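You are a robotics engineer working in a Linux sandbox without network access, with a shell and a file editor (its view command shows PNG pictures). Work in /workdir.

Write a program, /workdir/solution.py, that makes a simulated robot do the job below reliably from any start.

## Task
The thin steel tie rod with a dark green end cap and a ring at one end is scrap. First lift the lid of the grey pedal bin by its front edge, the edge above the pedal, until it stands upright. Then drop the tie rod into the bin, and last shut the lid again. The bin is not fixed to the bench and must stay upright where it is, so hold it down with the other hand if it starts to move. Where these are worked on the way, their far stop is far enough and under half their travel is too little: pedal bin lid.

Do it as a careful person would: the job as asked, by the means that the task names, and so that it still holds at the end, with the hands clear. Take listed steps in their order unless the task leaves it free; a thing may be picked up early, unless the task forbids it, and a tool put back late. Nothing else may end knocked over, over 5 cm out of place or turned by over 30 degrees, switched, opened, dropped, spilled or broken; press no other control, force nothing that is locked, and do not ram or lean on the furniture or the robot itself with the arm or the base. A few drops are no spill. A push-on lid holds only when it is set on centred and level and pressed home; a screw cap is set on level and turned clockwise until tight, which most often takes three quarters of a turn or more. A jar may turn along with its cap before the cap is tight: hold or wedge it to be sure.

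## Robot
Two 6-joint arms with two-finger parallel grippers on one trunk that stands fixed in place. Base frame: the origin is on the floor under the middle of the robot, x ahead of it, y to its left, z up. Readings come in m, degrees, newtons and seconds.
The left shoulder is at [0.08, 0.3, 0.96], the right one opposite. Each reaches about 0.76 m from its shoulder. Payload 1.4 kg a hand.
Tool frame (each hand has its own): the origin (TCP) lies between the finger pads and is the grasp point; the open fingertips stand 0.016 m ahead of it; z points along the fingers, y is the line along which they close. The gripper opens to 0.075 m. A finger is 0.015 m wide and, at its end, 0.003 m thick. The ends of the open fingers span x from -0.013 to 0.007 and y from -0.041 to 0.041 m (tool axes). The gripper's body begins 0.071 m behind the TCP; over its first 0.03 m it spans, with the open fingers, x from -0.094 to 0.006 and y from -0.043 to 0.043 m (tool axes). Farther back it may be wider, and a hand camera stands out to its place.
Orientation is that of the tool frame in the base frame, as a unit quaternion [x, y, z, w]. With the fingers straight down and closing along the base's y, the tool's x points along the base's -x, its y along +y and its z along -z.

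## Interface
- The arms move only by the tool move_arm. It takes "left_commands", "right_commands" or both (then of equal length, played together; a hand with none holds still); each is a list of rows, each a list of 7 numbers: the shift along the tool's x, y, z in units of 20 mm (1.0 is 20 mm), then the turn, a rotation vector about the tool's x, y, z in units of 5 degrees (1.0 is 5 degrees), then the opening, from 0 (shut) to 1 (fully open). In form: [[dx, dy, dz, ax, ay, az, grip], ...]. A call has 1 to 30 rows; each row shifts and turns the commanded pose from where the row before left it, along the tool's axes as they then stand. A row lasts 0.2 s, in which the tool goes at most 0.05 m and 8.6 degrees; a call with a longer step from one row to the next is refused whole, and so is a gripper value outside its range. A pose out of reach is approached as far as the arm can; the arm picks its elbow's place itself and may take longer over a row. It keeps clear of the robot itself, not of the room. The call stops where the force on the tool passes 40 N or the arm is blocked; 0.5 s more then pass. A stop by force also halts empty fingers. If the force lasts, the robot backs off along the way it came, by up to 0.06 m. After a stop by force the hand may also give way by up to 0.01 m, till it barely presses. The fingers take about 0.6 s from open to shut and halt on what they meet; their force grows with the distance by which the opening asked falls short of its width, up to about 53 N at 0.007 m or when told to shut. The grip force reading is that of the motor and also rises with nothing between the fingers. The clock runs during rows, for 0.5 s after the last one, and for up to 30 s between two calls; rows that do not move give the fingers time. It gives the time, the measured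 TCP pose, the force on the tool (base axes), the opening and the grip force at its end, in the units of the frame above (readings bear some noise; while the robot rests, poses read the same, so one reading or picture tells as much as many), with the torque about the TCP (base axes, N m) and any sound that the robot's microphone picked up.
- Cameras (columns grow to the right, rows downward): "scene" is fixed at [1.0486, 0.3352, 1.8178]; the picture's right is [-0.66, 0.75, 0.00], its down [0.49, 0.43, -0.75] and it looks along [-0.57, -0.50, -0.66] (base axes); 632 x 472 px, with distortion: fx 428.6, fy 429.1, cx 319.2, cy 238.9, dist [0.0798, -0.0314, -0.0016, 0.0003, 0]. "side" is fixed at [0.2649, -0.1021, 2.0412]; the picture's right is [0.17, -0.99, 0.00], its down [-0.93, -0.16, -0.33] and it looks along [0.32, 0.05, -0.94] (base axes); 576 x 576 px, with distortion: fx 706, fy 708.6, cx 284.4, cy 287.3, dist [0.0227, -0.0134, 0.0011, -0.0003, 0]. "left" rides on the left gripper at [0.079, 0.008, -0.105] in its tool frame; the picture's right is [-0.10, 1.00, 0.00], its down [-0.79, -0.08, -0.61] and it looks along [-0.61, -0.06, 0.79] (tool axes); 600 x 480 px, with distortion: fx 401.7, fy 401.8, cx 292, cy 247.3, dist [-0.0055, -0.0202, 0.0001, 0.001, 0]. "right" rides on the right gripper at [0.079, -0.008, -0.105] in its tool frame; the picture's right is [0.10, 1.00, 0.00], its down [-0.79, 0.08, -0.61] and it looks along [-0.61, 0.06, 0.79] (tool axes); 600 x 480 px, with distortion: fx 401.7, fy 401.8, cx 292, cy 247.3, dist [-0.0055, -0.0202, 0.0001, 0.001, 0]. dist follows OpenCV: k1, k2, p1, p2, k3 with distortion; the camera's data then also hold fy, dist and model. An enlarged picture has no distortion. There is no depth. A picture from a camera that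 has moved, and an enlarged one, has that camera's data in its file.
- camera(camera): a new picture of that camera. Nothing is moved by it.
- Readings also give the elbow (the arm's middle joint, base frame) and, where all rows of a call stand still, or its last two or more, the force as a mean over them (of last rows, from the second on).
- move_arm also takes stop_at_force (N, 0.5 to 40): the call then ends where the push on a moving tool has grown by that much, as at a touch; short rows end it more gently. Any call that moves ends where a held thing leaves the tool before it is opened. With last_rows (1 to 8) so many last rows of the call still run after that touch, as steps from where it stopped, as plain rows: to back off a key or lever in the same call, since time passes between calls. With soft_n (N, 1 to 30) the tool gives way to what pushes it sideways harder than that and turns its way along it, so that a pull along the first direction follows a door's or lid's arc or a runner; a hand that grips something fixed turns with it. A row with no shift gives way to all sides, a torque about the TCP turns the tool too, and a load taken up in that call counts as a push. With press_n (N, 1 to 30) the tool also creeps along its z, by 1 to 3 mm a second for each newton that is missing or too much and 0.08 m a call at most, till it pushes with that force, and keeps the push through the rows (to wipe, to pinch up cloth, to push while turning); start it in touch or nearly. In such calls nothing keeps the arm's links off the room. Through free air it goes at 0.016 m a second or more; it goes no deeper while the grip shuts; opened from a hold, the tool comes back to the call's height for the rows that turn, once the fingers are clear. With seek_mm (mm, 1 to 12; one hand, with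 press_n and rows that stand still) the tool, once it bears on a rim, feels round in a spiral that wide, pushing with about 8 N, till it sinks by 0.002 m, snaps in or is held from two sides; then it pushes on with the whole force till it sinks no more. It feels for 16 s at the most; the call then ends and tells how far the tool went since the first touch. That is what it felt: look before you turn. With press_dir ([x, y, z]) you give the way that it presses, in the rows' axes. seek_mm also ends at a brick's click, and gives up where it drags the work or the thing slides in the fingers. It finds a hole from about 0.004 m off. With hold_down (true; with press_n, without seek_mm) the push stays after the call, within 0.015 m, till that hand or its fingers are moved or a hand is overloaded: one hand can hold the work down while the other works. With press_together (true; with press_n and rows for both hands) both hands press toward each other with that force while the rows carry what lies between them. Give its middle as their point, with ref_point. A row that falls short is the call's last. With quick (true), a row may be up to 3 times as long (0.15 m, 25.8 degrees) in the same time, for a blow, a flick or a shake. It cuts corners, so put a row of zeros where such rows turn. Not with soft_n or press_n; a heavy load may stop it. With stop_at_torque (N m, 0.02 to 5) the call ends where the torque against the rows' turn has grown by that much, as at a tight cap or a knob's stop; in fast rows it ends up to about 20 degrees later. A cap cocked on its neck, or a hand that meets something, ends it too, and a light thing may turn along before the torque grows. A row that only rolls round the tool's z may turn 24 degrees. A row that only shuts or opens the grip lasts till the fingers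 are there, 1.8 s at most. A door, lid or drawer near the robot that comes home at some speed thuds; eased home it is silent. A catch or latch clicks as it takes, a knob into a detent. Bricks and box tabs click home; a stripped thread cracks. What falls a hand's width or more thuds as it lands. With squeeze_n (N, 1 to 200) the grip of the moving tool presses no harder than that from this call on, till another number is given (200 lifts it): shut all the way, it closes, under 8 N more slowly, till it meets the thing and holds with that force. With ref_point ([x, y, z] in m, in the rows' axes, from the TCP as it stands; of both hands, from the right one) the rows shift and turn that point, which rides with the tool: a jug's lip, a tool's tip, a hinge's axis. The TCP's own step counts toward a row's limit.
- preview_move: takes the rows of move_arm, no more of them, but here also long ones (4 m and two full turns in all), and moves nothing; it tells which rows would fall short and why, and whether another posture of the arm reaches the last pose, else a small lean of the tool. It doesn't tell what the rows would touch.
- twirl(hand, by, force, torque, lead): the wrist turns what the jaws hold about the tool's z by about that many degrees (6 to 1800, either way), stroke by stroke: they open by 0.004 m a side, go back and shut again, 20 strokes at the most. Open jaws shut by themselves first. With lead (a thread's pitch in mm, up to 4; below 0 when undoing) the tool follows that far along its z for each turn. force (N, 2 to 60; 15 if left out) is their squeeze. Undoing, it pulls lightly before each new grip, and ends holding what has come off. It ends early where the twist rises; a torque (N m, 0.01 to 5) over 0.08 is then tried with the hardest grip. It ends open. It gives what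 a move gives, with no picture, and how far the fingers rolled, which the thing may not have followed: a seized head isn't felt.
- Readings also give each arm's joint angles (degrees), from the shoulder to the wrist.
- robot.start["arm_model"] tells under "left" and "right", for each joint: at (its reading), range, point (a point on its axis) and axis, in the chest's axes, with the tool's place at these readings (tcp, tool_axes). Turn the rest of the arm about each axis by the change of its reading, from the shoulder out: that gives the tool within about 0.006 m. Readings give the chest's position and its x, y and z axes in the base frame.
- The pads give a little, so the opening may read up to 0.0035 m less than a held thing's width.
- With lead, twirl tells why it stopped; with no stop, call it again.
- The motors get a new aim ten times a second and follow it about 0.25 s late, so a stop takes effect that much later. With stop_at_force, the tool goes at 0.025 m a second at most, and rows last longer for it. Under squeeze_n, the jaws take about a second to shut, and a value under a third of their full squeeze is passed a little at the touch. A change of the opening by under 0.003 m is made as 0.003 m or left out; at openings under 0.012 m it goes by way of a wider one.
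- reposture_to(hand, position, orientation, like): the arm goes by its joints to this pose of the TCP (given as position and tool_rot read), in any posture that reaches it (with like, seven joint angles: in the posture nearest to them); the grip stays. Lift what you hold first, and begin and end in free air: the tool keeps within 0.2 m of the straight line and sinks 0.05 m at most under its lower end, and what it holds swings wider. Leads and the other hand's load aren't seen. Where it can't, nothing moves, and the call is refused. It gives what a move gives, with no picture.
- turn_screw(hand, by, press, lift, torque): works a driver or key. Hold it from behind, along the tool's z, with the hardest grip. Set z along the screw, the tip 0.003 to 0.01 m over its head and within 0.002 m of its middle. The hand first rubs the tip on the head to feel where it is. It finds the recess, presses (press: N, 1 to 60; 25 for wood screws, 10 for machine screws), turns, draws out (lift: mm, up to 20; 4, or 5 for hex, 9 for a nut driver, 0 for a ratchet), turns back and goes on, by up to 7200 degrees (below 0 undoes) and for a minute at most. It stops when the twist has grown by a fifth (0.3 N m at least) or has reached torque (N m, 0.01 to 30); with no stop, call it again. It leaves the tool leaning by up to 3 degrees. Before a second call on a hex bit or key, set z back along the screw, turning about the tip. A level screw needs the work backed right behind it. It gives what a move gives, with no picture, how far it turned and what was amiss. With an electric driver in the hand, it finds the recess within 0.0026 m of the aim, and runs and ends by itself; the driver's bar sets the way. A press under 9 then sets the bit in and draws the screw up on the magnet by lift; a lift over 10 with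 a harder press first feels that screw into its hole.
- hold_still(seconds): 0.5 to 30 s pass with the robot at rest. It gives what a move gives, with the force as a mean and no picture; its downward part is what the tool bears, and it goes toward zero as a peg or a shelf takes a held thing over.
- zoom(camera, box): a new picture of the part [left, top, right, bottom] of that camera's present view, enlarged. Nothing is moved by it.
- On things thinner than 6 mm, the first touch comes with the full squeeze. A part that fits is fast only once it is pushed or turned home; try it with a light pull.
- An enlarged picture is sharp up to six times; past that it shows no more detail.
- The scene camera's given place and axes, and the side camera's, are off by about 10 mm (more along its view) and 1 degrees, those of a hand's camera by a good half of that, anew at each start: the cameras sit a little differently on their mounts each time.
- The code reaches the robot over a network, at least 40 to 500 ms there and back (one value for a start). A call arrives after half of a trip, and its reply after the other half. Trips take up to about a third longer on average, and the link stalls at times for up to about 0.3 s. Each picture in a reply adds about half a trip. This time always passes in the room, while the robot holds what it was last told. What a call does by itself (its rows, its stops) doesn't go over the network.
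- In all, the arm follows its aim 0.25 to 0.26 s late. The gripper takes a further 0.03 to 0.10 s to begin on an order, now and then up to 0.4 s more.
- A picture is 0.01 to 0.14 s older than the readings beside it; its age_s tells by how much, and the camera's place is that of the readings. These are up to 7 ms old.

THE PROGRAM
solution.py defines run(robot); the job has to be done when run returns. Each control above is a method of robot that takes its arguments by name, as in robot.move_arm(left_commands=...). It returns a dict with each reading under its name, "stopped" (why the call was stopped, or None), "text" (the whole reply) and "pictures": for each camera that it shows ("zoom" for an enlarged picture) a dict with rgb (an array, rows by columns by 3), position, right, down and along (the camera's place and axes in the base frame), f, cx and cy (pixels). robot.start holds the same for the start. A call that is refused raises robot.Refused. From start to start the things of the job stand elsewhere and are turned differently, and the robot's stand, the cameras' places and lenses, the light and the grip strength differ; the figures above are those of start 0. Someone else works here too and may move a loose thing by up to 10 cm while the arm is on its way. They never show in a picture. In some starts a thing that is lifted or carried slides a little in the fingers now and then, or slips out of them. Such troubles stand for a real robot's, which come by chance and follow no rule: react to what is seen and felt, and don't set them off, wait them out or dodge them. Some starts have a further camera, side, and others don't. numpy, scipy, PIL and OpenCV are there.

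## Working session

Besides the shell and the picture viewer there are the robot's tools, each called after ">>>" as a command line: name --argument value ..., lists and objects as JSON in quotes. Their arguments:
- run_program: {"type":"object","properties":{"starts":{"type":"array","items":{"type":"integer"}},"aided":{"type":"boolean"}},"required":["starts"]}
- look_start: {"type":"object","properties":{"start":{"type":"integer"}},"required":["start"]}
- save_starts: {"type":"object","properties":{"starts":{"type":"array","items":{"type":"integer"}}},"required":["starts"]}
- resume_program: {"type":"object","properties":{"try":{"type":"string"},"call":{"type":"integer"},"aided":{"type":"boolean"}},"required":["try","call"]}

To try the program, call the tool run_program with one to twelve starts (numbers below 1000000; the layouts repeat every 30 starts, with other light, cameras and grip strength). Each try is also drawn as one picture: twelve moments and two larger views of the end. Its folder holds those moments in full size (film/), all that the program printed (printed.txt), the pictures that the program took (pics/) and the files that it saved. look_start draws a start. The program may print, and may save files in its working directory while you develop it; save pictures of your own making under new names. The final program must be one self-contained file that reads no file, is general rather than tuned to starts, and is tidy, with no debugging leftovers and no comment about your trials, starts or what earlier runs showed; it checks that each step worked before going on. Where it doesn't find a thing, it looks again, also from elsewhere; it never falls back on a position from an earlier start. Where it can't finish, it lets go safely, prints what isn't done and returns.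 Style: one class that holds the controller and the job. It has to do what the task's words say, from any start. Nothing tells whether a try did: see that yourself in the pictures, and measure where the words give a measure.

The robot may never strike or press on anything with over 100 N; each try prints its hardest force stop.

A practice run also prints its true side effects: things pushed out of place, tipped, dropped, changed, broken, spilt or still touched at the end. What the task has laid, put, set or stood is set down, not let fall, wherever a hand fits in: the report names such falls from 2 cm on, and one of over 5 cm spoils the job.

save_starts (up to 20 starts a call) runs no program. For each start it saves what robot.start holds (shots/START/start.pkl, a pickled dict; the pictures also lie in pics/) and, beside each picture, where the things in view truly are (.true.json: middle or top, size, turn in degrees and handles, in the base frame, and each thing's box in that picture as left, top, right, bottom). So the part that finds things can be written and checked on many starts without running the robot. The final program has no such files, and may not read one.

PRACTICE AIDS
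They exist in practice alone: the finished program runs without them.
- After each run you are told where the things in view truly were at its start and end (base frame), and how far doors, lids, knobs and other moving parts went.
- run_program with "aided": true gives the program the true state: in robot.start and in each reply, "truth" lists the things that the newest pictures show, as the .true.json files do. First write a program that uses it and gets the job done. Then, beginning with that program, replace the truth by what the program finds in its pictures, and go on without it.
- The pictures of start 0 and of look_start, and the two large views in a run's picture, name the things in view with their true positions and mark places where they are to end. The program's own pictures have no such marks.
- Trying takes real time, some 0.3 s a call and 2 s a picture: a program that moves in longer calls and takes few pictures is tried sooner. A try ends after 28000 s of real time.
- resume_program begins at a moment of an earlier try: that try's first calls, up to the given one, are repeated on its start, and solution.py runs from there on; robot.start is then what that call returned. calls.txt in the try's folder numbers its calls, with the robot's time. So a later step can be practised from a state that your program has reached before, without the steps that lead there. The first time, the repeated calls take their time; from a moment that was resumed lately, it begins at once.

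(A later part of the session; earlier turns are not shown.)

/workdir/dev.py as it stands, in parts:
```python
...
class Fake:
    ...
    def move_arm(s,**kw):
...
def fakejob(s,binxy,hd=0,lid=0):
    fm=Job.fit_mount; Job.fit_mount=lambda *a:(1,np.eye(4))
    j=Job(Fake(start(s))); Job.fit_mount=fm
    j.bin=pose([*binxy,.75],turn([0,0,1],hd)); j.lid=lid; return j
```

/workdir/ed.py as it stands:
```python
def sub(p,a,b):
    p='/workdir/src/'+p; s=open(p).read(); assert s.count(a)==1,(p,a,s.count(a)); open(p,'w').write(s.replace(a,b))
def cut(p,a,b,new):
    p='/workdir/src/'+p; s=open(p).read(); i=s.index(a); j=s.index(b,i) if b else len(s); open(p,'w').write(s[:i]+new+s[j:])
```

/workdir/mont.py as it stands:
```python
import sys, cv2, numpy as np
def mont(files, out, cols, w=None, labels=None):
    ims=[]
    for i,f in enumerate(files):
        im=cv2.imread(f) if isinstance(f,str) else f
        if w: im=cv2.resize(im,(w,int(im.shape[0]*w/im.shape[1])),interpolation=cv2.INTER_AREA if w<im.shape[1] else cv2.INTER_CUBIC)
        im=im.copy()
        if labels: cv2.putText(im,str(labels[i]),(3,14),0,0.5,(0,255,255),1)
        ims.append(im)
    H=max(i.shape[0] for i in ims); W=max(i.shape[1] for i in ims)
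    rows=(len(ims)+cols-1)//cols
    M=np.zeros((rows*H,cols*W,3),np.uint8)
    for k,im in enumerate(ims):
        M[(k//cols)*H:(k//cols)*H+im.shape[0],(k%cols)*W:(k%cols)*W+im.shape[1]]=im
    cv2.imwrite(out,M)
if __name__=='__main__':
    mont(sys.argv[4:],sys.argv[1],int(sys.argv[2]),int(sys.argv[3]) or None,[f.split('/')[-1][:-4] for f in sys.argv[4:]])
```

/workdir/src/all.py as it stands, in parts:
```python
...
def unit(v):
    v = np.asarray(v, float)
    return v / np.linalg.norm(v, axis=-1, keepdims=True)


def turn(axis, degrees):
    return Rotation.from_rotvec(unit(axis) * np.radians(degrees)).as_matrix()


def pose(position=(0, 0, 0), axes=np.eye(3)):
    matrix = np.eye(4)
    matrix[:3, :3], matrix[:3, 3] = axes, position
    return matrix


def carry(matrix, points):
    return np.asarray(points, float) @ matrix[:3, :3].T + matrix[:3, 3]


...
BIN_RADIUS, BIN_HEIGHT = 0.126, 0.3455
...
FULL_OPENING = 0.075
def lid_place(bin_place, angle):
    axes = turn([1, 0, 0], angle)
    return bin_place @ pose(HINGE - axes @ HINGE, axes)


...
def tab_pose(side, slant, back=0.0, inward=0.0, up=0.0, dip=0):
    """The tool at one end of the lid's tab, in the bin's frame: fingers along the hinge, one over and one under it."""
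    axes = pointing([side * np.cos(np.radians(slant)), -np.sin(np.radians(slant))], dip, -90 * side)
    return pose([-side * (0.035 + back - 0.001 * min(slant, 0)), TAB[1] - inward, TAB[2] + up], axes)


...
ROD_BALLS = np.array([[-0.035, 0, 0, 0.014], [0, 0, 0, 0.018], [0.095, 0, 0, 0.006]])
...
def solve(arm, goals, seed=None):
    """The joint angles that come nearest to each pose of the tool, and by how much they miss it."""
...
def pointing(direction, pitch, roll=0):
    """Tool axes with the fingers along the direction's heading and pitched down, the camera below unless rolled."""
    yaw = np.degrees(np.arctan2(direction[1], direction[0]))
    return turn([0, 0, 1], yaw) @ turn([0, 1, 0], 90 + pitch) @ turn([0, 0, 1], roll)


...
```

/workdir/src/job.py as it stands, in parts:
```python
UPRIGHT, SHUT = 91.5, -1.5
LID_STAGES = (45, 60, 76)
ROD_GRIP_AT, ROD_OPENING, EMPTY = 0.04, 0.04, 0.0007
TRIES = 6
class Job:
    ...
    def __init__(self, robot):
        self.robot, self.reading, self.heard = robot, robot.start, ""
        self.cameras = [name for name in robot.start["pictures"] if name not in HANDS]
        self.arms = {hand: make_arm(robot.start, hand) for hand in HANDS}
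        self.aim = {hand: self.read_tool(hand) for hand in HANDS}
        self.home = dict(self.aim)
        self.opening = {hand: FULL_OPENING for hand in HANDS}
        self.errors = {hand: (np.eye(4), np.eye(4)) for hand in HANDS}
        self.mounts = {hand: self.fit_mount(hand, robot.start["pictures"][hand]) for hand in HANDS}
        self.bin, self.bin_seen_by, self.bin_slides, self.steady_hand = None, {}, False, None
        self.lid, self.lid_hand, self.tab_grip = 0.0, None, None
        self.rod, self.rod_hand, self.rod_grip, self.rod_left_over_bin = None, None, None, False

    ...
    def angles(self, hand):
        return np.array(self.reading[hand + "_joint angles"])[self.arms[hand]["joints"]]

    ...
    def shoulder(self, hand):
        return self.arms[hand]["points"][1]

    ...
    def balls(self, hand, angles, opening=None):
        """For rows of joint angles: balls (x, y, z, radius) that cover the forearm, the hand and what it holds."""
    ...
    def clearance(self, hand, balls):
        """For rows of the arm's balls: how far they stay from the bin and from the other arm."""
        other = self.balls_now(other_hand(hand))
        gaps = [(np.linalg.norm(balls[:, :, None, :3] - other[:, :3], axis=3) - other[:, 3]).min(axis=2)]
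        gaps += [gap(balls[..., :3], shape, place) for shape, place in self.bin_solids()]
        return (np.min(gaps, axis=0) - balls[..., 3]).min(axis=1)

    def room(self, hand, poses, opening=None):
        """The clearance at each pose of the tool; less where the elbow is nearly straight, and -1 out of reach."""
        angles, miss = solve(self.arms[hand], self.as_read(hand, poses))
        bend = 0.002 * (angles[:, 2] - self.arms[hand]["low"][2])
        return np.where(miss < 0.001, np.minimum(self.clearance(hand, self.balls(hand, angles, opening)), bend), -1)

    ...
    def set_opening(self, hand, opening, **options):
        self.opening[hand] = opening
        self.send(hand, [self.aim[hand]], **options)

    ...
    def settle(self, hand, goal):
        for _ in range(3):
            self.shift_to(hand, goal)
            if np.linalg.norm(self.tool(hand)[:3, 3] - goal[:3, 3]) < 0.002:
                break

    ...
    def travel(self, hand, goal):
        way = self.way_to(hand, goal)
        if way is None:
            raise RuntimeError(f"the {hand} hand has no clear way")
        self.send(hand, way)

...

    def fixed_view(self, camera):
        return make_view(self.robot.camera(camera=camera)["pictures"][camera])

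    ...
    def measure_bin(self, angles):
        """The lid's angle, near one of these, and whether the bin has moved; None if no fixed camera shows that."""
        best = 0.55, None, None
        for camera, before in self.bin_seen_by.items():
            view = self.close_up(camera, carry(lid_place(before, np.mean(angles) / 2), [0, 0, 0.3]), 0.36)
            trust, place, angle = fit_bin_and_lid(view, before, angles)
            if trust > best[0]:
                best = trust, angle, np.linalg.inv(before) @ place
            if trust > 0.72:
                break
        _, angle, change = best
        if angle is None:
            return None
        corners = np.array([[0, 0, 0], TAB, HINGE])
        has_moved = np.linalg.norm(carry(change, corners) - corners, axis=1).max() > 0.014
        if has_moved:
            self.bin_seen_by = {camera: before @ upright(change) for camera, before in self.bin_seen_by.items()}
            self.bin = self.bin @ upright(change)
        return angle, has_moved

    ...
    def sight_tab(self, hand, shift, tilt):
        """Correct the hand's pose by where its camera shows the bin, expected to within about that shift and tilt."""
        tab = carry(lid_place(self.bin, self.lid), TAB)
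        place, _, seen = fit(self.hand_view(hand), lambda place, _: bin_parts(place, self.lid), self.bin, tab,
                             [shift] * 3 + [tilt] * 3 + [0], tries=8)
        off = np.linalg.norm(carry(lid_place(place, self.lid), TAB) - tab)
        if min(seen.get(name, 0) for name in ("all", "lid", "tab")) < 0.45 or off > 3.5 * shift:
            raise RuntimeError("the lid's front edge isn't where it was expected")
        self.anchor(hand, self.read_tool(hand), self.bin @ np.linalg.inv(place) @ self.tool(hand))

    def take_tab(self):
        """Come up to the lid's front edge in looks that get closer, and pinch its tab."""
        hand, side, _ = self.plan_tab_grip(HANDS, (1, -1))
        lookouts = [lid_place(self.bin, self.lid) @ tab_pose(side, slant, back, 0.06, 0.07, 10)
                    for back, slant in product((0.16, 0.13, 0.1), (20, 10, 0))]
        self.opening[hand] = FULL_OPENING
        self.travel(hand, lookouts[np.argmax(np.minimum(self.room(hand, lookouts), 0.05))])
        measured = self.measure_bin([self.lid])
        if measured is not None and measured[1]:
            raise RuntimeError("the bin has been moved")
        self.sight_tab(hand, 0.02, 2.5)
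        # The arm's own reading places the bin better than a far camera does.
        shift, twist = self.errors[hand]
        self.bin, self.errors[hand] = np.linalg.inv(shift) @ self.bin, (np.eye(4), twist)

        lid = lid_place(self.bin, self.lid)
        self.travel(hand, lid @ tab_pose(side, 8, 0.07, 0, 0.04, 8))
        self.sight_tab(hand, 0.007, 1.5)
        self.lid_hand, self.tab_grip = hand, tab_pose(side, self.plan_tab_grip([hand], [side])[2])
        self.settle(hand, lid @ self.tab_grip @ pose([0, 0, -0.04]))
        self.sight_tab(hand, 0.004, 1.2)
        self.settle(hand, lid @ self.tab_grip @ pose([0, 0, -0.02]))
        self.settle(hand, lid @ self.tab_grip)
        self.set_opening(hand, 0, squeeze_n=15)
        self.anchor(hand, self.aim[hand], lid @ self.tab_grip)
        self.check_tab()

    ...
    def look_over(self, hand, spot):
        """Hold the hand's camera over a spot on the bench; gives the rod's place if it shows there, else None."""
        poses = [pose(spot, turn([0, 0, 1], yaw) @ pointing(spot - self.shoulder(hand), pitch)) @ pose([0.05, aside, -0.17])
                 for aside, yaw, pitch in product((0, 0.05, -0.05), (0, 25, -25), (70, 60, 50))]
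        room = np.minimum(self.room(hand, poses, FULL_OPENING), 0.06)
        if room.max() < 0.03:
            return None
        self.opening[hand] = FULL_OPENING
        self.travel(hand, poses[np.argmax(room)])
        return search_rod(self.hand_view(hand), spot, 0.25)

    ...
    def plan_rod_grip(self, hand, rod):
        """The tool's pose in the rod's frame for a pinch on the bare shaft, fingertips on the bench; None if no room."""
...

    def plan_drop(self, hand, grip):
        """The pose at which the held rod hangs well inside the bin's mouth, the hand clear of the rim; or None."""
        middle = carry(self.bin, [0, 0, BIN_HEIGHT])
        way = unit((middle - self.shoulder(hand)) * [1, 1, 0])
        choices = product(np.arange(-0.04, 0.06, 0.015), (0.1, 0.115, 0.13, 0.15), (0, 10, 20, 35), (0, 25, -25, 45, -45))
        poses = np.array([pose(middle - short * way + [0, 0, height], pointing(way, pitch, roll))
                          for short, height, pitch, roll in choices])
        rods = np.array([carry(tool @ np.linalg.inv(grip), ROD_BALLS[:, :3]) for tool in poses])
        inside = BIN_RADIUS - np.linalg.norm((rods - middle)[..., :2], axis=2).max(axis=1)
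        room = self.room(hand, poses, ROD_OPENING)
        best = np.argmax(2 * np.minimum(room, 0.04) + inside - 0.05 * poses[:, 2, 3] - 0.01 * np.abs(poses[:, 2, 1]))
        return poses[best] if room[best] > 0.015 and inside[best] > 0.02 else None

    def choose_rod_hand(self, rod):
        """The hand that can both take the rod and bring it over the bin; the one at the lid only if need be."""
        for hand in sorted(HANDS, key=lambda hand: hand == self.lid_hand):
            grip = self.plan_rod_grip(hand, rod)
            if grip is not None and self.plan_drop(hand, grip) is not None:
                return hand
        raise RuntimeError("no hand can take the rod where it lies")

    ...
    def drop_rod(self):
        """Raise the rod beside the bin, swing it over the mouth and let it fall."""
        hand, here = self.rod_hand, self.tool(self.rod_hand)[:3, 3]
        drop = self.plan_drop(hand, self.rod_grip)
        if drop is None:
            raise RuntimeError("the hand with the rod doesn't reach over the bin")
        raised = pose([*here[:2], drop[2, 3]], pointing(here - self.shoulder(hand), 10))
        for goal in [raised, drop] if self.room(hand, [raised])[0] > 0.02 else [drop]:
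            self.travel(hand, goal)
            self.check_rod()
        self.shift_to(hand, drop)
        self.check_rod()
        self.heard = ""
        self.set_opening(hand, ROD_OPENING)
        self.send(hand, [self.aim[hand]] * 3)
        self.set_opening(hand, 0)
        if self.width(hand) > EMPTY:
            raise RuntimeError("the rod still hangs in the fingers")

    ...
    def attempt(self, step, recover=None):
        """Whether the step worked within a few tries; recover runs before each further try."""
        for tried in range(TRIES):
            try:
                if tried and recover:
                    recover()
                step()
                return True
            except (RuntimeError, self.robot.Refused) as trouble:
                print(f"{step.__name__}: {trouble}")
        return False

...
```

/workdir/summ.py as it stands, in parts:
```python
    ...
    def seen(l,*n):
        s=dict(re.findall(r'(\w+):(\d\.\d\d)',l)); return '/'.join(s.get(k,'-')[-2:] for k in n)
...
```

>>> run_program --starts '[30,31,32,33,34,35,36,37]'

```text
start 30: the program ran to its end; ended at 98 s after 55 calls; force stops 0; side effects: none; picture: runs/010_start30/film.png
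truly, at the start (base frame, m): pedal bin lid middle [0.6, -0.199, 1.113], turned to -0.0 degrees (shut 0.0, open 94.0); handle tie rod middle [0.572, 0.043, 0.764], turned -90.0 degrees; pedal bin middle [0.6, -0.2, 0.922], turned -180.0 degrees; tie rod end cap middle [0.545, 0.043, 0.764], slid to 0.0002 (shut 0.0, open 0.08); pedal middle [0.6, -0.05, 0.789], turned to -0.0 degrees (shut 0.0, open 6.0)
truly, at the end (base frame, m): pedal bin lid middle [0.602, -0.2, 1.113], turned to -0.0 degrees (shut 0.0, open 94.0); handle tie rod middle [0.572, 0.043, 0.764], turned -90.0 degrees; pedal bin middle [0.602, -0.201, 0.922], turned -179.0 degrees; tie rod end cap middle [0.545, 0.043, 0.764], slid to 0.0002 (shut 0.0, open 0.08); pedal middle [0.6, -0.051, 0.789], turned to -0.0 degrees (shut 0.0, open 6.0)
truly, parts that move: pedal bin lid turns from 0 (shut) to 94 (open) degrees: -0 at the start, -0 to 91.3 on the way, -0 at the end; tie rod end cap slides from 0 (shut) to 80 (open) mm: 0.2 at the start, 0.2 to 0.2 on the way, 0.2 at the end; pedal turns from 0 (shut) to 6 (open) degrees: -0 at the start, -0 to -0 on the way, -0 at the end
discard_rod: no hand can take the rod where it lies
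discard_rod: no hand can take the rod where it lies
discard_rod: no hand can take the rod where it lies
discard_rod: no hand can take the rod where it lies
discard_rod: no hand can take the rod where it lies
discard_rod: no hand can take the rod where it lies
Not done: drop the tie rod into the bin

start 31: the program ran to its end; ended at 119 s after 55 calls; force stops 0; side effects: none; picture: runs/010_start31/film.png
truly, at the start (base frame, m): pedal bin lid middle [0.55, -0.149, 1.113], turned to -0.0 degrees (shut 0.0, open 94.0); handle tie rod middle [0.522, 0.093, 0.764], turned -90.0 degrees; pedal bin middle [0.55, -0.15, 0.922], turned -180.0 degrees; tie rod end cap middle [0.495, 0.093, 0.764], slid to 0.0002 (shut 0.0, open 0.08); pedal middle [0.55, 0.0, 0.789], turned to -0.0 degrees (shut 0.0, open 6.0); wok handle middle [0.772, 0.38, 0.811], turned -74.0 degrees; eye bolt middle [0.739, -0.238, 0.77], turned -90.0 degrees
truly, at the end (base frame, m): pedal bin lid middle [0.55, -0.149, 1.113], turned to -0.0 degrees (shut 0.0, open 94.0); handle tie rod middle [0.61, -0.144, 0.788], turned 35.0 degrees; pedal bin middle [0.55, -0.15, 0.922], turned 180.0 degrees; pedal middle [0.551, 0.0, 0.789], turned to -0.0 degrees (shut 0.0, open 6.0); tie rod end cap middle [0.605, -0.138, 0.788], slid to 0.0197 (shut 0.0, open 0.08); wok handle middle [0.772, 0.38, 0.811], turned -74.0 degrees
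truly, parts that move: pedal bin lid turns from 0 (shut) to 94 (open) degrees: -0 at the start, -0 to 91.3 on the way, -0 at the end; tie rod end cap slides from 0 (shut) to 80 (open) mm: 0.2 at the start, 0 to 19.8 on the way, 19.7 at the end; pedal turns from 0 (shut) to 6 (open) degrees: -0 at the start, -0 to -0 on the way, -0 at the end
The tie rod is in the bin and the lid is shut.

start 32: the program ran to its end; ended at 141 s after 67 calls; force stops 0; side effects: none; picture: runs/010_start32/film.png
truly, at the start (base frame, m): pedal bin lid middle [0.6, -0.149, 1.113], turned to -0.0 degrees (shut 0.0, open 94.0); handle tie rod middle [0.572, 0.093, 0.764], turned -90.0 degrees; pedal bin middle [0.6, -0.15, 0.922], turned -180.0 degrees; tie rod end cap middle [0.545, 0.093, 0.764], slid to 0.0002 (shut 0.0, open 0.08); pedal middle [0.6, 0.0, 0.789], turned to -0.0 degrees (shut 0.0, open 6.0); eye bolt middle [0.789, -0.238, 0.77], turned -90.0 degrees; eye bolt middle [0.807, -0.205, 0.77], turned -90.0 degrees; wok handle middle [0.822, 0.38, 0.811], turned -74.0 degrees
truly, at the end (base frame, m): pedal bin lid middle [0.6, -0.15, 1.113], turned to -0.0 degrees (shut 0.0, open 94.0); handle tie rod middle [0.658, -0.121, 0.788], turned -135.0 degrees; pedal bin middle [0.6, -0.151, 0.922], turned 179.0 degrees; pedal middle [0.601, -0.001, 0.789], turned to -0.0 degrees (shut 0.0, open 6.0); wok handle middle [0.822, 0.38, 0.811], turned -74.0 degrees; tie rod end cap middle [0.641, -0.105, 0.788], slid to 0.0035 (shut 0.0, open 0.08)
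truly, parts that move: pedal bin lid turns from 0 (shut) to 94 (open) degrees: -0 at the start, -0 to 88.8 on the way, -0 at the end; tie rod end cap slides from 0 (shut) to 80 (open) mm: 0.2 at the start, -0 to 6.5 on the way, 3.5 at the end; pedal turns from 0 (shut) to 6 (open) degrees: -0 at the start, -0 to -0 on the way, -0 at the end
open_lid: the lid's front edge isn't where it was expected
The tie rod is in the bin and the lid is shut.

start 33: the program ran to its end; ended at 120 s after 72 calls; force stops 0; side effects: none; picture: runs/010_start33/film.png
truly, at the start (base frame, m): pedal bin lid middle [0.6, -0.199, 1.113], turned to -0.0 degrees (shut 0.0, open 94.0); handle tie rod middle [0.572, 0.043, 0.764], turned -90.0 degrees; pedal bin middle [0.6, -0.2, 0.922], turned -180.0 degrees; tie rod end cap middle [0.545, 0.043, 0.764], slid to 0.0002 (shut 0.0, open 0.08); pedal middle [0.6, -0.05, 0.789], turned to -0.0 degrees (shut 0.0, open 6.0); wok handle middle [0.822, 0.33, 0.811], turned -74.0 degrees
truly, at the end (base frame, m): pedal bin lid middle [0.6, -0.199, 1.113], turned to -0.0 degrees (shut 0.0, open 94.0); handle tie rod middle [0.572, 0.043, 0.764], turned -90.0 degrees; pedal bin middle [0.6, -0.2, 0.922], turned -180.0 degrees; tie rod end cap middle [0.545, 0.043, 0.764], slid to 0.0002 (shut 0.0, open 0.08); pedal middle [0.6, -0.05, 0.789], turned to -0.0 degrees (shut 0.0, open 6.0); wok handle middle [0.822, 0.33, 0.811], turned -74.0 degrees
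truly, parts that move: pedal bin lid turns from 0 (shut) to 94 (open) degrees: -0 at the start, -0 to -0 on the way, -0 at the end; tie rod end cap slides from 0 (shut) to 80 (open) mm: 0.2 at the start, 0.2 to 0.2 on the way, 0.2 at the end; pedal turns from 0 (shut) to 6 (open) degrees: -0 at the start, -0 to -0 on the way, -0 at the end
open_lid: the lid's front edge isn't where it was expected
open_lid: the lid's front edge isn't where it was expected
open_lid: the lid's front edge isn't where it was expected
open_lid: the lid's front edge isn't where it was expected
open_lid: the lid's front edge isn't where it was expected
open_lid: the lid's front edge isn't where it was expected
Not done: lift the lid; drop the tie rod into the bin

start 34: the program ran to its end; ended at 136 s after 59 calls; force stops 0; side effects: none; picture: runs/010_start34/film.png
truly, at the start (base frame, m): pedal bin lid middle [0.55, -0.149, 1.113], turned to -0.0 degrees (shut 0.0, open 94.0); handle tie rod middle [0.522, 0.093, 0.764], turned -90.0 degrees; pedal bin middle [0.55, -0.15, 0.922], turned -180.0 degrees; tie rod end cap middle [0.495, 0.093, 0.764], slid to 0.0002 (shut 0.0, open 0.08); pedal middle [0.55, 0.0, 0.789], turned to -0.0 degrees (shut 0.0, open 6.0); wok handle middle [0.772, 0.38, 0.811], turned -74.0 degrees
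truly, at the end (base frame, m): pedal bin lid middle [0.552, -0.151, 1.113], turned to -0.0 degrees (shut 0.0, open 94.0); handle tie rod middle [0.577, -0.186, 0.788], turned -129.0 degrees; pedal bin middle [0.552, -0.152, 0.922], turned -179.0 degrees; tie rod end cap middle [0.562, -0.175, 0.788], slid to 0.0079 (shut 0.0, open 0.08); pedal middle [0.549, -0.002, 0.789], turned to -0.0 degrees (shut 0.0, open 6.0); nut middle [0.778, 0.295, 0.815], turned 16.0 degrees; wok handle middle [0.772, 0.38, 0.811], turned -74.0 degrees; nut middle [0.796, 0.295, 0.803], turned 16.0 degrees
truly, parts that move: pedal bin lid turns from 0 (shut) to 94 (open) degrees: -0 at the start, -0 to 90.3 on the way, -0 at the end; tie rod end cap slides from 0 (shut) to 80 (open) mm: 0.2 at the start, -0 to 8.1 on the way, 7.9 at the end; pedal turns from 0 (shut) to 6 (open) degrees: -0 at the start, -0 to -0 on the way, -0 at the end
The tie rod is in the bin and the lid is shut.

start 35: the program ran to its end; ended at 143 s after 57 calls; force stops 0; side effects: none; picture: runs/010_start35/film.png
truly, at the start (base frame, m): pedal bin lid middle [0.6, -0.149, 1.113], turned to -0.0 degrees (shut 0.0, open 94.0); handle tie rod middle [0.572, 0.093, 0.764], turned -90.0 degrees; pedal bin middle [0.6, -0.15, 0.922], turned -180.0 degrees; tie rod end cap middle [0.545, 0.093, 0.764], slid to 0.0002 (shut 0.0, open 0.08); pedal middle [0.6, 0.0, 0.789], turned to -0.0 degrees (shut 0.0, open 6.0); eye bolt middle [0.78, -0.155, 0.791], turned -90.0 degrees; wok handle middle [0.822, 0.38, 0.811], turned -74.0 degrees
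truly, at the end (base frame, m): pedal bin lid middle [0.604, -0.153, 1.113], turned to -0.0 degrees (shut 0.0, open 94.0); handle tie rod middle [0.644, -0.158, 0.788], turned -126.0 degrees; pedal bin middle [0.604, -0.154, 0.922], turned -178.0 degrees; tie rod end cap middle [0.624, -0.147, 0.788], slid to 0.0036 (shut 0.0, open 0.08); pedal middle [0.6, -0.004, 0.789], turned to -0.0 degrees (shut 0.0, open 6.0); nut middle [0.828, 0.295, 0.815], turned 16.0 degrees; wok handle middle [0.822, 0.38, 0.811], turned -74.0 degrees
truly, parts that move: pedal bin lid turns from 0 (shut) to 94 (open) degrees: -0 at the start, -0 to 89.8 on the way, -0 at the end; tie rod end cap slides from 0 (shut) to 80 (open) mm: 0.2 at the start, -0 to 6 on the way, 3.6 at the end; pedal turns from 0 (shut) to 6 (open) degrees: -0 at the start, -0 to -0 on the way, -0 at the end
The tie rod is in the bin and the lid is shut.

start 36: the program ran to its end; ended at 116 s after 71 calls; force stops 0; side effects: none; picture: runs/010_start36/film.png
truly, at the start (base frame, m): pedal bin lid middle [0.6, -0.199, 1.113], turned to -0.0 degrees (shut 0.0, open 94.0); handle tie rod middle [0.572, 0.043, 0.764], turned -90.0 degrees; pedal bin middle [0.6, -0.2, 0.922], turned -180.0 degrees; tie rod end cap middle [0.545, 0.043, 0.764], slid to 0.0002 (shut 0.0, open 0.08); pedal middle [0.6, -0.05, 0.789], turned to -0.0 degrees (shut 0.0, open 6.0); wok handle middle [0.822, 0.33, 0.811], turned -74.0 degrees
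truly, at the end (base frame, m): pedal bin lid middle [0.6, -0.199, 1.113], turned to -0.0 degrees (shut 0.0, open 94.0); handle tie rod middle [0.572, 0.043, 0.764], turned -90.0 degrees; pedal bin middle [0.6, -0.2, 0.922], turned -180.0 degrees; tie rod end cap middle [0.545, 0.043, 0.764], slid to 0.0002 (shut 0.0, open 0.08); pedal middle [0.6, -0.05, 0.789], turned to -0.0 degrees (shut 0.0, open 6.0); wok handle middle [0.822, 0.33, 0.811], turned -74.0 degrees
truly, parts that move: pedal bin lid turns from 0 (shut) to 94 (open) degrees: -0 at the start, -0 to -0 on the way, -0 at the end; tie rod end cap slides from 0 (shut) to 80 (open) mm: 0.2 at the start, 0.2 to 0.2 on the way, 0.2 at the end; pedal turns from 0 (shut) to 6 (open) degrees: -0 at the start, -0 to -0 on the way, -0 at the end
open_lid: the lid's front edge isn't where it was expected
open_lid: the lid's front edge isn't where it was expected
open_lid: the lid's front edge isn't where it was expected
open_lid: the lid's front edge isn't where it was expected
open_lid: the lid's front edge isn't where it was expected
open_lid: the lid's front edge isn't where it was expected
Not done: lift the lid; drop the tie rod into the bin

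start 37: the program ran to its end; ended at 123 s after 59 calls; force stops 0; side effects: none; picture: runs/010_start37/film.png
truly, at the start (base frame, m): pedal bin lid middle [0.55, -0.149, 1.113], turned to -0.0 degrees (shut 0.0, open 94.0); handle tie rod middle [0.522, 0.093, 0.764], turned -90.0 degrees; pedal bin middle [0.55, -0.15, 0.922], turned -180.0 degrees; tie rod end cap middle [0.495, 0.093, 0.764], slid to 0.0002 (shut 0.0, open 0.08); pedal middle [0.55, 0.0, 0.789], turned to -0.0 degrees (shut 0.0, open 6.0); wok handle middle [0.772, 0.38, 0.811], turned -74.0 degrees; eye bolt middle [0.739, -0.238, 0.77], turned -90.0 degrees
truly, at the end (base frame, m): pedal bin lid middle [0.551, -0.152, 1.113], turned to -0.0 degrees (shut 0.0, open 94.0); handle tie rod middle [0.582, -0.169, 0.792], turned -155.0 degrees; pedal bin middle [0.551, -0.153, 0.922], turned -179.0 degrees; tie rod end cap middle [0.579, -0.163, 0.79], slid to 0.0211 (shut 0.0, open 0.08); pedal middle [0.548, -0.003, 0.789], turned to -0.0 degrees (shut 0.0, open 6.0); wok handle middle [0.772, 0.38, 0.811], turned -74.0 degrees
truly, parts that move: pedal bin lid turns from 0 (shut) to 94 (open) degrees: -0 at the start, -0 to 90.3 on the way, -0 at the end; tie rod end cap slides from 0 (shut) to 80 (open) mm: 0.2 at the start, -0 to 21.1 on the way, 21.1 at the end; pedal turns from 0 (shut) to 6 (open) degrees: -0 at the start, -0 to -0 on the way, -0 at the end
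The tie rod is in the bin and the lid is shut.
```

```bash
cd /workdir; python3 summ.py 010 | cut -c1-330; grep -h -E "plan_rod_grip|plan_drop" runs/010_start30/log.txt | head -4 | cut -c1-200; for s in 32 33 36; do grep -E "spot_bin|sight_tab" runs/010_start$s/log.txt | head -3 | sed 's/| tool.*err/err/' | cut -c1-300; done; grep -h fbl runs/010*/log.txt | awk '{print $3,$7}' | sort -k2 -n | tail -5; grep -h carry runs/010*/log.txt | awk '{print $3}' | sort | head -3; ls runs/010_start33/fit*sight* | head -3
```

```text
30 | cams1 | tab 84/82/66 84/84/78 78/59/77 | w050 | lid 0.18 43.1 59.6 75.7 91.3 76.4 60.2 45.2 0.11 0.04 | minall 80 | Fmax 6 | rod 70/89/62 | ERR12
31 | cams1 | tab 88/88/86 87/89/81 81/70/70 | w049 025 | lid -0.0 43.2 59.1 76.0 91.4 77.2 61.1 45.5 0.05 -0.0 | minall 83 | Fmax 12 | rod 78/89/81 77/84/78 | dz 14 F6 q77 | 
32 | cams1 | tab 81/78/43 80/71/55 85/87/70 77/65/62 | w049 026 | lid 0.18 0.18 0.21 40.3 57.2 73.5 89.1 74.7 59.7 44.2 0.21 0.10 | minall 80 | Fmax 7 | rod 75/84/61 80/81/76 | dz 17 F4 q54 | ERR4
33 | cams1 | tab 81/84/78 82/79/79 74/42/92 81/82/76 82/79/77 73/42/92 82/83/80 82/79/75 70/39/90 81/81/78 83/82/76 69/39/89 81/82/75 81/79/75 73/42/92 82/82/76 81/80/74 74/42/92 | w751 751 751 751 751 751 | lid 0.34 0.38 0.34 0.38 0.33 0.40 0.34 0.37 0.32 0.39 0.35 0.33 | minall 84 | Fmax 0 | rod  | ERR24
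34 | cams1 | tab 88/90/86 87/87/79 80/66/69 | w049 026 | lid 0.15 43.0 59.3 75.0 94.2 75.8 60 44.6 0.15 0.07 | minall 80 | Fmax 10 | rod 72/85/56 78/85/79 | dz 22 F6 q75 | 
35 | cams1 | tab 85/84/77 86/85/78 75/56/61 | w049 024 | lid -0.6 43.6 60.0 74.7 90.0 75.5 58.9 44.5 0.78 -0.6 | minall 74 | Fmax 10 | rod 73/88/65 77/79/79 | dz 22 F6 q49 | 
36 | cams1 | tab 83/87/83 83/86/75 73/37/95 82/84/79 84/83/78 73/37/87 83/86/77 84/84/77 73/37/91 82/85/79 83/84/76 72/37/89 83/84/79 84/84/75 74/37/90 82/85/79 85/83/81 72/37/86 | w749 749 749 749 749 749 | lid 0.29 0.35 0.30 0.35 0.30 0.32 0.30 0.36 0.30 0.35 0.30 0.31 | minall 81 | Fmax 0 | rod  | ERR24
37 | cams1 | tab 89/88/83 87/84/82 83/71/79 | w048 026 | lid 0.19 42.5 59.3 75.3 90.3 75.5 59.4 44.2 0.45 0.28 | minall 80 | Fmax 9 | rod 72/76/74 68/71/69 | dz 24 F5 q81 | 
  48.2     plan_rod_grip(left,P[0.547, 0.0425, 0.7679]h0.2) -> P[0.0384, 0.0005, 0.0027]h-36.2 cpu 0.2 | tool [0.396 0.297 0.885] F [-0.2  0.4  0.8] w 0.0750 err [0. 0. 0.] [0. 0. 0.] q [ 0 27 93 60 9
  48.2     plan_drop(left,P[0.0384, 0.0005, 0.0027]h-36.2) -> None cpu 0.3 | tool [0.396 0.297 0.885] F [-0.2  0.4  0.8] w 0.0750 err [0. 0. 0.] [0. 0. 0.] q [ 0 27 93 60 90  0]
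  48.2     plan_rod_grip(right,P[0.547, 0.0425, 0.7679]h0.2) -> None cpu 0.2 | tool [ 0.563 -0.339  1.365] F [-0.5  0.5  0. ] w 0.0050 err [-9.  -2.7  4. ] [ 0.9 -0.9  3.9] q [-6 20 33 36 83 -3]
  52.2     plan_rod_grip(left,P[0.547, 0.0426, 0.7677]h0.2) -> P[0.0384, 0.0005, 0.0027]h-36.2 cpu 0.2 | tool [0.396 0.297 0.885] F [-1.   0.4 -0.5] w 0.0750 err [0. 0. 0.] [0. 0. 0.] q [ 0 27 93 60 9
   0.0   spot_bin() -> [P[0.6017, -0.1539, 0.7406]h-1.3] cpu 5.7 seen all:0.80 band:0.94 body:0.72 foot:0.48 hinge:0.59 lid:0.91 pedal:0.81 rim:0.95 skirt:0.67 tab:0.81
  15.5       sight_tab(right,0.02,2.5) -> !! RuntimeError the lid's front edge isn't where it was expected cpu 0.6 err [0. 0. 0.] [0. 0. 0.] q [ 57  15  83  33 164 -50] seen all:0.81 band:0.93 body:0.85 lid:0.78 pedal:0.75 rim:0.95 tab:0.43 bin P[0.6033, -0.1543, 0.7406]h-1.3 lid 0.0
  19.7       sight_tab(right,0.02,2.5) -> None cpu 0.6 err [ -2.6 -10.9 -12.5] [-0.  -0.4  4.5] q [ 57  15  83  33 164 -50] seen all:0.80 band:0.92 body:0.82 lid:0.71 pedal:0.77 rim:0.92 tab:0.55 bin P[0.6033, -0.1543, 0.7406]h-1.3 lid 0.0
   0.0   spot_bin() -> [P[0.5952, -0.203, 0.7469]h-0.5] cpu 6.1 seen all:0.80 band:0.93 body:0.71 foot:0.59 hinge:0.42 lid:0.95 pedal:0.59 rim:0.93 skirt:0.98 tab:0.83
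  14.1       sight_tab(right,0.02,2.5) -> None cpu 0.5 err [-4.4  0.4 -3.2] [ 1.4  2.4 -4.5] q [ 53   1  99  23 160 -58] seen all:0.81 band:0.79 body:0.65 lid:0.84 pedal:0.85 rim:0.92 tab:0.78 bin P[0.5954, -0.2026, 0.7469]h-0.5 lid 0.0
  18.0       sight_tab(right,0.007,1.5) -> None cpu 0.5 err [-3.6  1.8 -3.4] [-0.1  3.1 -4.5] q [ 47  14  96  -4 142 -73] seen all:0.82 band:0.83 body:0.78 lid:0.79 rim:0.90 tab:0.79 bin P[0.5998, -0.203, 0.75]h-0.5 lid 0.0
   0.0   spot_bin() -> [P[0.611, -0.1695, 0.7644]h-0.1] cpu 5.7 seen all:0.77 band:0.91 body:0.70 foot:0.53 hinge:0.39 lid:0.92 pedal:0.66 rim:0.92 skirt:0.86 tab:0.81
  13.7       sight_tab(right,0.02,2.5) -> None cpu 0.7 err [ 6.6 22.4 15.2] [-1.6 -0.5 -1. ] q [ 54   8  88  27 161 -58] seen all:0.83 band:0.88 body:0.80 lid:0.87 pedal:0.48 rim:0.92 tab:0.83 bin P[0.6097, -0.1743, 0.7644]h-0.1 lid 0.0
  18.1       sight_tab(right,0.007,1.5) -> None cpu 0.5 err [ 3.2  2.5 -4.7] [-1.3 -1.  -0.5] q [ 48  16  95 -11 146 -80] seen all:0.83 band:0.82 body:0.81 lid:0.86 rim:0.89 tab:0.75 bin P[0.6031, -0.1967, 0.7492]h-0.1 lid 0.0
0.63 8.9
0.67 9.5
0.83 9.8
0.62 9.9
0.78 10.9
[
[
[
runs/010_start33/fit_006_sight_tab.jpg
runs/010_start33/fit_008_sight_tab.jpg
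runs/010_start33/fit_011_sight_tab.jpg
```

```bash
cd /workdir/runs; a=$(ls 010_start33/fit*sight_tab* | head -3); b=$(ls 010_start36/fit*sight_tab* | sed -n 3p); c=$(ls 010_start32/fit*sight_tab* | sed -n '1p;4p'); python3 ../mont.py /tmp/m.png 3 0 $a $b $c; grep -h carry 010*/log.txt | head -8
```

```text
         carry min [0.54  0.101 0.871] max [0.54  0.101 0.871]
         carry min [0.545 0.089 0.867] max [0.575 0.109 1.232]
         carry min [ 0.525 -0.134  1.232] max [0.548 0.053 1.257]
         carry min [ 0.536 -0.136  1.22 ] max [ 0.536 -0.136  1.22 ]
         carry min [ 0.536 -0.136  1.22 ] max [ 0.536 -0.136  1.22 ]
         carry min [ 0.536 -0.136  1.22 ] max [ 0.536 -0.136  1.22 ]
         carry min [ 0.536 -0.136  1.22 ] max [ 0.536 -0.136  1.22 ]
         carry min [0.587 0.092 0.871] max [0.587 0.092 0.871]
```

View /tmp/m.png

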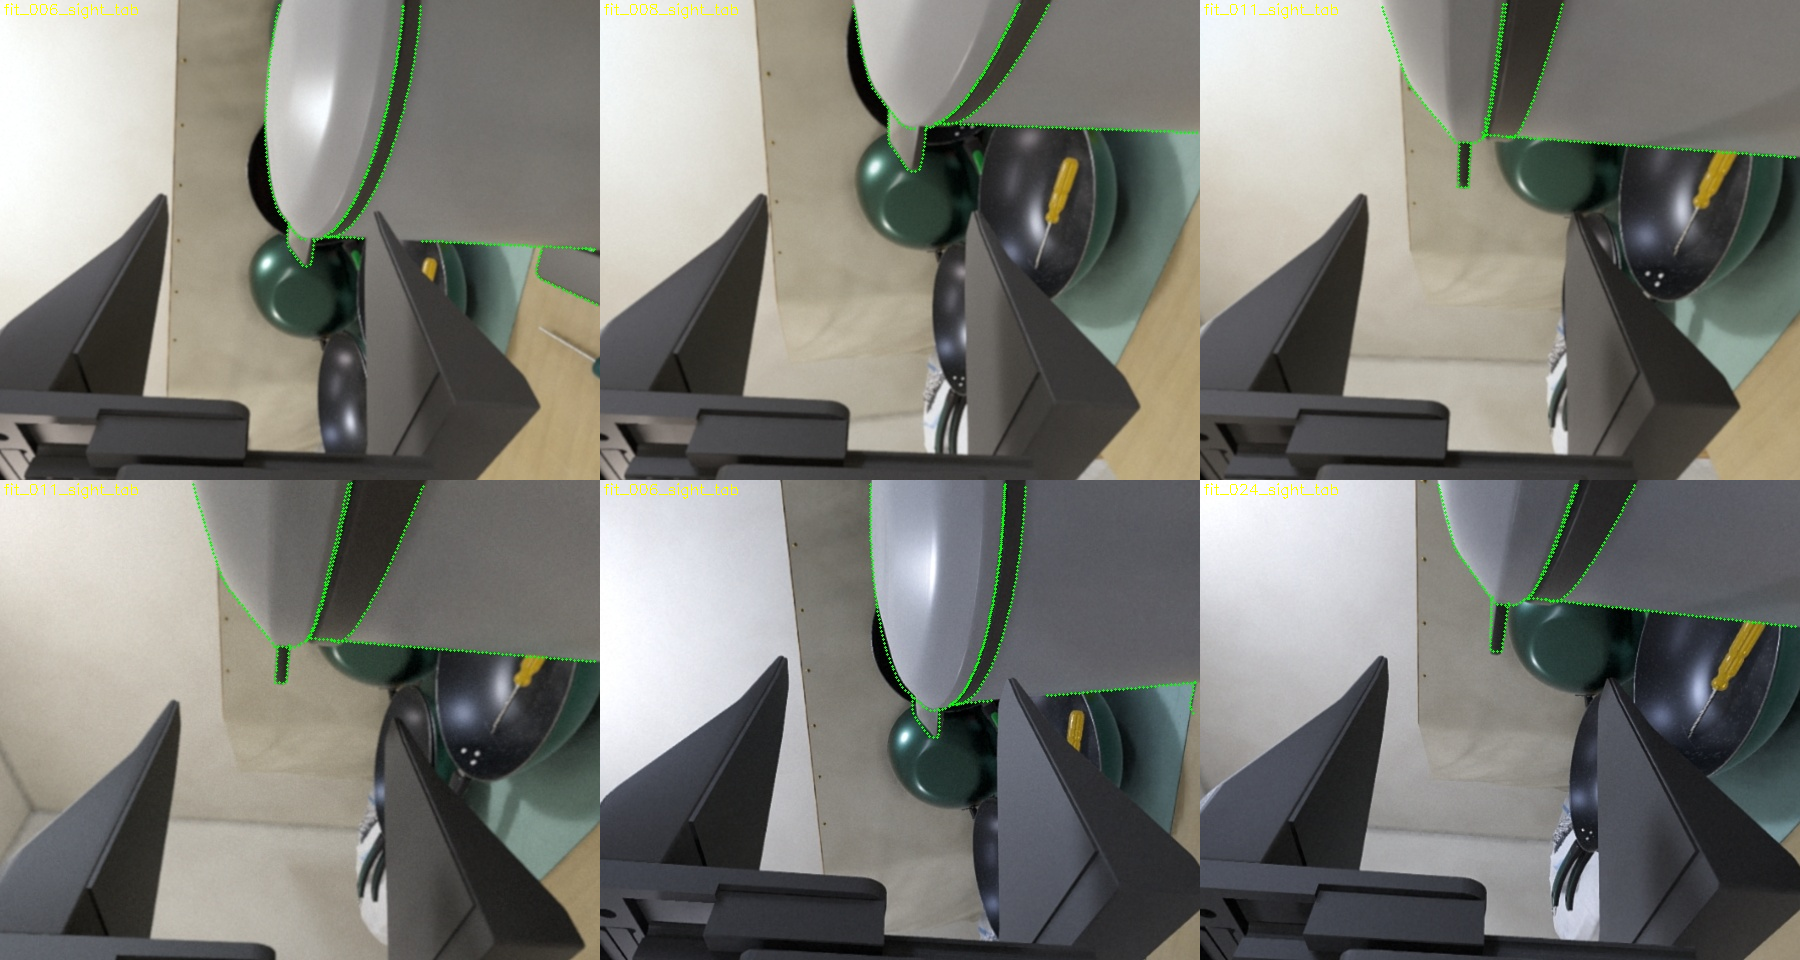

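```bash
cd /workdir; python3 - <<'EOF'
from ed import *
sub('job.py','bend = 0.002 * (angles[:, 2] - self.arms[hand]["low"][2])','bend = 0.01 + 0.001 * (angles[:, 2] - self.arms[hand]["low"][2])')
sub('job.py','''        if min(seen.get(name, 0) for name in ("all", "lid", "tab")) < 0.45 or off > 3.5 * shift:''',
'''        if seen.get("all", 0) < 0.55 or seen.get("lid", 0) + seen.get("tab", 0) < 0.9 or off > 3.5 * shift:''')
sub('job.py','UPRIGHT, SHUT = 91.5, -1.5','UPRIGHT, SHUT = 93, -1.5')
sub('job.py','.max() > 0.014','.max() > 0.018')
sub('job.py','''        if room.max() < 0.03:
            return None''','''        if room.max() < 0.025:
            return None''')
cut('job.py','    def plan_drop(','    def choose_rod_hand(','''    def plan_drop(self, hand, grip):
        """The pose at which the held rod hangs well inside the bin's mouth, the hand clear of the rim; or None."""
        middle = carry(self.bin, [0, 0, BIN_HEIGHT])
        way = unit((middle - self.shoulder(hand)) * [1, 1, 0])
        choices = product(np.arange(-0.04, 0.08, 0.01), (0.1, 0.115, 0.13, 0.15), (-10, 0, 10, 25), (0, 25, -25, 45, -45))
        poses = np.array([pose(middle - short * way + [0, 0, height], pointing(way, pitch, roll))
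                          for short, height, pitch, roll in choices])
        rods = np.array([carry(tool @ np.linalg.inv(grip), ROD_BALLS[:, :3]) for tool in poses])
        inside = BIN_RADIUS - np.linalg.norm((rods - middle)[..., :2], axis=2).max(axis=1)
        room = self.room(hand, poses, FULL_OPENING)
        best = np.argmax(1.5 * np.minimum(room, 0.03) + inside - 0.05 * poses[:, 2, 3] - 0.01 * np.abs(poses[:, 2, 1]))
        return poses[best] if room[best] > 0.01 and inside[best] > 0.03 else None

''')
sub('job.py','''        self.heard = ""
        self.set_opening(hand, ROD_OPENING)''','''        self.heard = ""
        self.set_opening(hand, FULL_OPENING)''')
sub('job.py','''        self.robot, self.reading, self.heard = robot, robot.start, ""
''','''        self.robot, self.reading, self.heard, self.tried = robot, robot.start, "", 0
''')
sub('job.py','''        for tried in range(TRIES):
            try:
                if tried and recover:''','''        for self.tried in range(TRIES):
            try:
                if self.tried and recover:''')
sub('job.py','''    def fixed_view(self, camera):''','''    def viewpoint(self, tool):
        """That pose at a step's first try, and one a little beside it, new each time, at the further ones."""
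        return tool @ pose(turn([0, 0, 1], 140 * self.tried) @ [0.012, 0, -0.008] * (self.tried > 0))

    def fixed_view(self, camera):''')
sub('job.py','self.travel(hand, lookouts[np.argmax(np.minimum(self.room(hand, lookouts), 0.05))])','self.travel(hand, self.viewpoint(lookouts[np.argmax(np.minimum(self.room(hand, lookouts), 0.05))]))')
sub('job.py','self.travel(hand, lid @ tab_pose(side, 8, 0.07, 0, 0.04, 8))','self.travel(hand, self.viewpoint(lid @ tab_pose(side, 8, 0.07, 0, 0.04, 8)))')
sub('job.py','self.settle(hand, lid @ self.tab_grip @ pose([0, 0, -0.04]))','self.settle(hand, self.viewpoint(lid @ self.tab_grip @ pose([0, 0, -0.04])))')
sub('job.py','self.travel(hand, poses[np.argmax(room)])','self.travel(hand, self.viewpoint(poses[np.argmax(room)]))')
EOF
cat > t29.py <<'EOF'
from dev import *
# rod grip and drop plans for moved rods
for s,b in ((0,(.61,-.205)),(2,(.605,-.1475)),(1,(.55,-.15))):
    j=fakejob(s,b,lid=93); 
    j.lid_hand='right'; j.robot.T['right']=lid_place(j.bin,93)@tab_pose(1,0); j.robot.move_arm(right_commands=[[0]*7]); j.reading=j.robot.r
    for d,hd in (((0,0),0),((.09,0),0),((-.09,0),0),((0,.1),0),((-.04,-.06),0),((-.07,-.07),0),((0,-.05),0),((.07,.07),40),((0,0),90),((0,.03),180),((0,.05),-90),((0.02,.03),135)):
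        rod=pose([b[0]-.055+d[0],b[1]+.243+d[1],.764],turn([0,0,1],hd))
        g=j.plan_rod_grip('left',rod)
        if g is None: print(b,d,hd,'no grip'); continue
        q=solve(j.arms['left'],(rod@g)[None])[0]; room=j.clearance('left',j.balls('left',q,ROD_OPENING))
        p=j.plan_drop('left',g)
        if p is None: print(b,d,hd,'no drop'); continue
        q2=solve(j.arms['left'],p[None])[0]; rods=carry(p@np.linalg.inv(g),ROD_BALLS[:,:3])
        print(b,d,hd,'grip',g[:3,3].round(3),'z',g[:3,2].round(2),'el',q[0,2].round(),room.round(3),'| drop z',p[2,3].round(2),'el',q2[0,2].round(),'in',(BIN_RADIUS-np.linalg.norm(rods[:,:2]-b,axis=1).max()).round(3),j.clearance('left',j.balls('left',q2,.075)).round(3))
EOF
python3 t29.py
```

```text
(0.61, -0.205) (0, 0) 0 grip [0.038 0.    0.003] z [ 0.5  -0.15 -0.85] el 55.0 [0.018] | drop z 1.23 el 34.0 in 0.053 [0.019]
(0.61, -0.205) (0.09, 0) 0 grip [0.036 0.002 0.004] z [ 0.64 -0.38 -0.66] el 40.0 [0.044] | drop z 1.23 el 34.0 in 0.044 [0.019]
(0.61, -0.205) (-0.09, 0) 0 grip [0.039 0.    0.001] z [ 0.34  0.   -0.94] el 66.0 [0.039] | drop z 1.23 el 34.0 in 0.064 [0.019]
(0.61, -0.205) (0, 0.1) 0 grip [0.039 0.    0.001] z [ 0.34  0.   -0.94] el 41.0 [0.093] | drop z 1.23 el 34.0 in 0.064 [0.019]
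(0.61, -0.205) (-0.04, -0.06) 0 no grip
(0.61, -0.205) (-0.07, -0.07) 0 grip [ 0.04  0.   -0.  ] z [ 0.64  0.   -0.77] el 70.0 [0.016] | drop z 1.23 el 34.0 in 0.038 [0.019]
(0.61, -0.205) (0, -0.05) 0 no grip
(0.61, -0.205) (0.07, 0.07) 40 grip [0.039 0.    0.002] z [ 0.64 -0.13 -0.75] el 43.0 [0.071] | drop z 1.23 el 34.0 in 0.041 [0.019]
(0.61, -0.205) (0, 0) 90 grip [ 0.04  -0.     0.001] z [-0.5   0.   -0.87] el 48.0 [0.064] | drop z 1.21 el 46.0 in 0.048 [0.027]
(0.61, -0.205) (0, 0.03) 180 grip [ 0.041 -0.     0.001] z [-0.34  0.   -0.94] el 70.0 [0.043] | drop z 1.23 el 34.0 in 0.068 [0.019]
(0.61, -0.205) (0, 0.05) -90 grip [0.04  0.    0.001] z [ 0.5   0.   -0.87] el 40.0 [0.05] | drop z 1.23 el 34.0 in 0.051 [0.019]
(0.61, -0.205) (0.02, 0.03) 135 grip [ 0.041 -0.     0.001] z [-0.34  0.   -0.94] el 62.0 [0.071] | drop z 1.23 el 34.0 in 0.068 [0.019]
(0.605, -0.1475) (0, 0) 0 grip [0.039 0.001 0.003] z [ 0.34 -0.16 -0.93] el 46.0 [0.018] | drop z 1.23 el 36.0 in 0.106 [0.019]
(0.605, -0.1475) (0.09, 0) 0 grip [0.039 0.    0.002] z [ 0.64 -0.13 -0.75] el 38.0 [0.023] | drop z 1.23 el 36.0 in 0.081 [0.019]
(0.605, -0.1475) (-0.09, 0) 0 grip [0.039 0.    0.001] z [ 0.34  0.   -0.94] el 81.0 [0.039] | drop z 1.23 el 36.0 in 0.104 [0.019]
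(0.605, -0.1475) (0, 0.1) 0 grip [0.039 0.    0.001] z [ 0.34  0.   -0.94] el 56.0 [0.093] | drop z 1.23 el 36.0 in 0.104 [0.019]
(0.605, -0.1475) (-0.04, -0.06) 0 no grip
(0.605, -0.1475) (-0.07, -0.07) 0 grip [ 0.04  0.   -0.  ] z [ 0.64  0.   -0.77] el 88.0 [0.016] | drop z 1.23 el 36.0 in 0.078 [0.019]
(0.605, -0.1475) (0, -0.05) 0 no grip
(0.605, -0.1475) (0.07, 0.07) 40 grip [ 0.04  0.   -0.  ] z [ 0.64  0.   -0.77] el 36.0 [0.067] | drop z 1.23 el 36.0 in 0.078 [0.019]
(0.605, -0.1475) (0, 0) 90 grip [ 0.041 -0.     0.001] z [-0.34  0.   -0.94] el 53.0 [0.049] | drop z 1.23 el 36.0 in 0.108 [0.019]
(0.605, -0.1475) (0, 0.03) 180 grip [ 0.041 -0.     0.001] z [-0.34  0.   -0.94] el 82.0 [0.043] | drop z 1.23 el 36.0 in 0.108 [0.019]
(0.605, -0.1475) (0, 0.05) -90 grip [0.039 0.    0.001] z [ 0.34  0.   -0.94] el 47.0 [0.041] | drop z 1.23 el 36.0 in 0.104 [0.019]
(0.605, -0.1475) (0.02, 0.03) 135 grip [ 0.041 -0.     0.001] z [-0.34  0.   -0.94] el 73.0 [0.071] | drop z 1.23 el 36.0 in 0.108 [0.019]
(0.55, -0.15) (0, 0) 0 grip [0.039 0.001 0.003] z [ 0.34 -0.16 -0.93] el 75.0 [0.018] | drop z 1.25 el 48.0 in 0.113 [0.039]
(0.55, -0.15) (0.09, 0) 0 grip [0.04  0.    0.001] z [ 0.5   0.   -0.87] el 37.0 [0.02] | drop z 1.25 el 48.0 in 0.101 [0.039]
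(0.55, -0.15) (-0.09, 0) 0 grip [0.039 0.    0.001] z [ 0.34  0.   -0.94] el 98.0 [0.039] | drop z 1.25 el 48.0 in 0.114 [0.039]
(0.55, -0.15) (0, 0.1) 0 grip [0.039 0.    0.001] z [ 0.34  0.   -0.94] el 81.0 [0.093] | drop z 1.25 el 48.0 in 0.114 [0.039]
(0.55, -0.15) (-0.04, -0.06) 0 no grip
(0.55, -0.15) (-0.07, -0.07) 0 grip [ 0.04  0.   -0.  ] z [ 0.64  0.   -0.77] el 101.0 [0.016] | drop z 1.25 el 48.0 in 0.088 [0.039]
(0.55, -0.15) (0, -0.05) 0 no grip
(0.55, -0.15) (0.07, 0.07) 40 grip [0.039 0.    0.001] z [ 0.34  0.   -0.94] el 39.0 [0.076] | drop z 1.25 el 48.0 in 0.114 [0.039]
(0.55, -0.15) (0, 0) 90 grip [ 0.041 -0.     0.001] z [-0.34  0.   -0.94] el 79.0 [0.049] | drop z 1.25 el 48.0 in 0.112 [0.039]
(0.55, -0.15) (0, 0.03) 180 grip [ 0.041 -0.     0.001] z [-0.34  0.   -0.94] el 100.0 [0.043] | drop z 1.25 el 48.0 in 0.112 [0.039]
(0.55, -0.15) (0, 0.05) -90 grip [0.039 0.    0.001] z [ 0.34  0.   -0.94] el 75.0 [0.041] | drop z 1.25 el 48.0 in 0.114 [0.039]
(0.55, -0.15) (0.02, 0.03) 135 grip [ 0.041 -0.     0.001] z [-0.34  0.   -0.94] el 93.0 [0.071] | drop z 1.25 el 48.0 in 0.112 [0.039]
```

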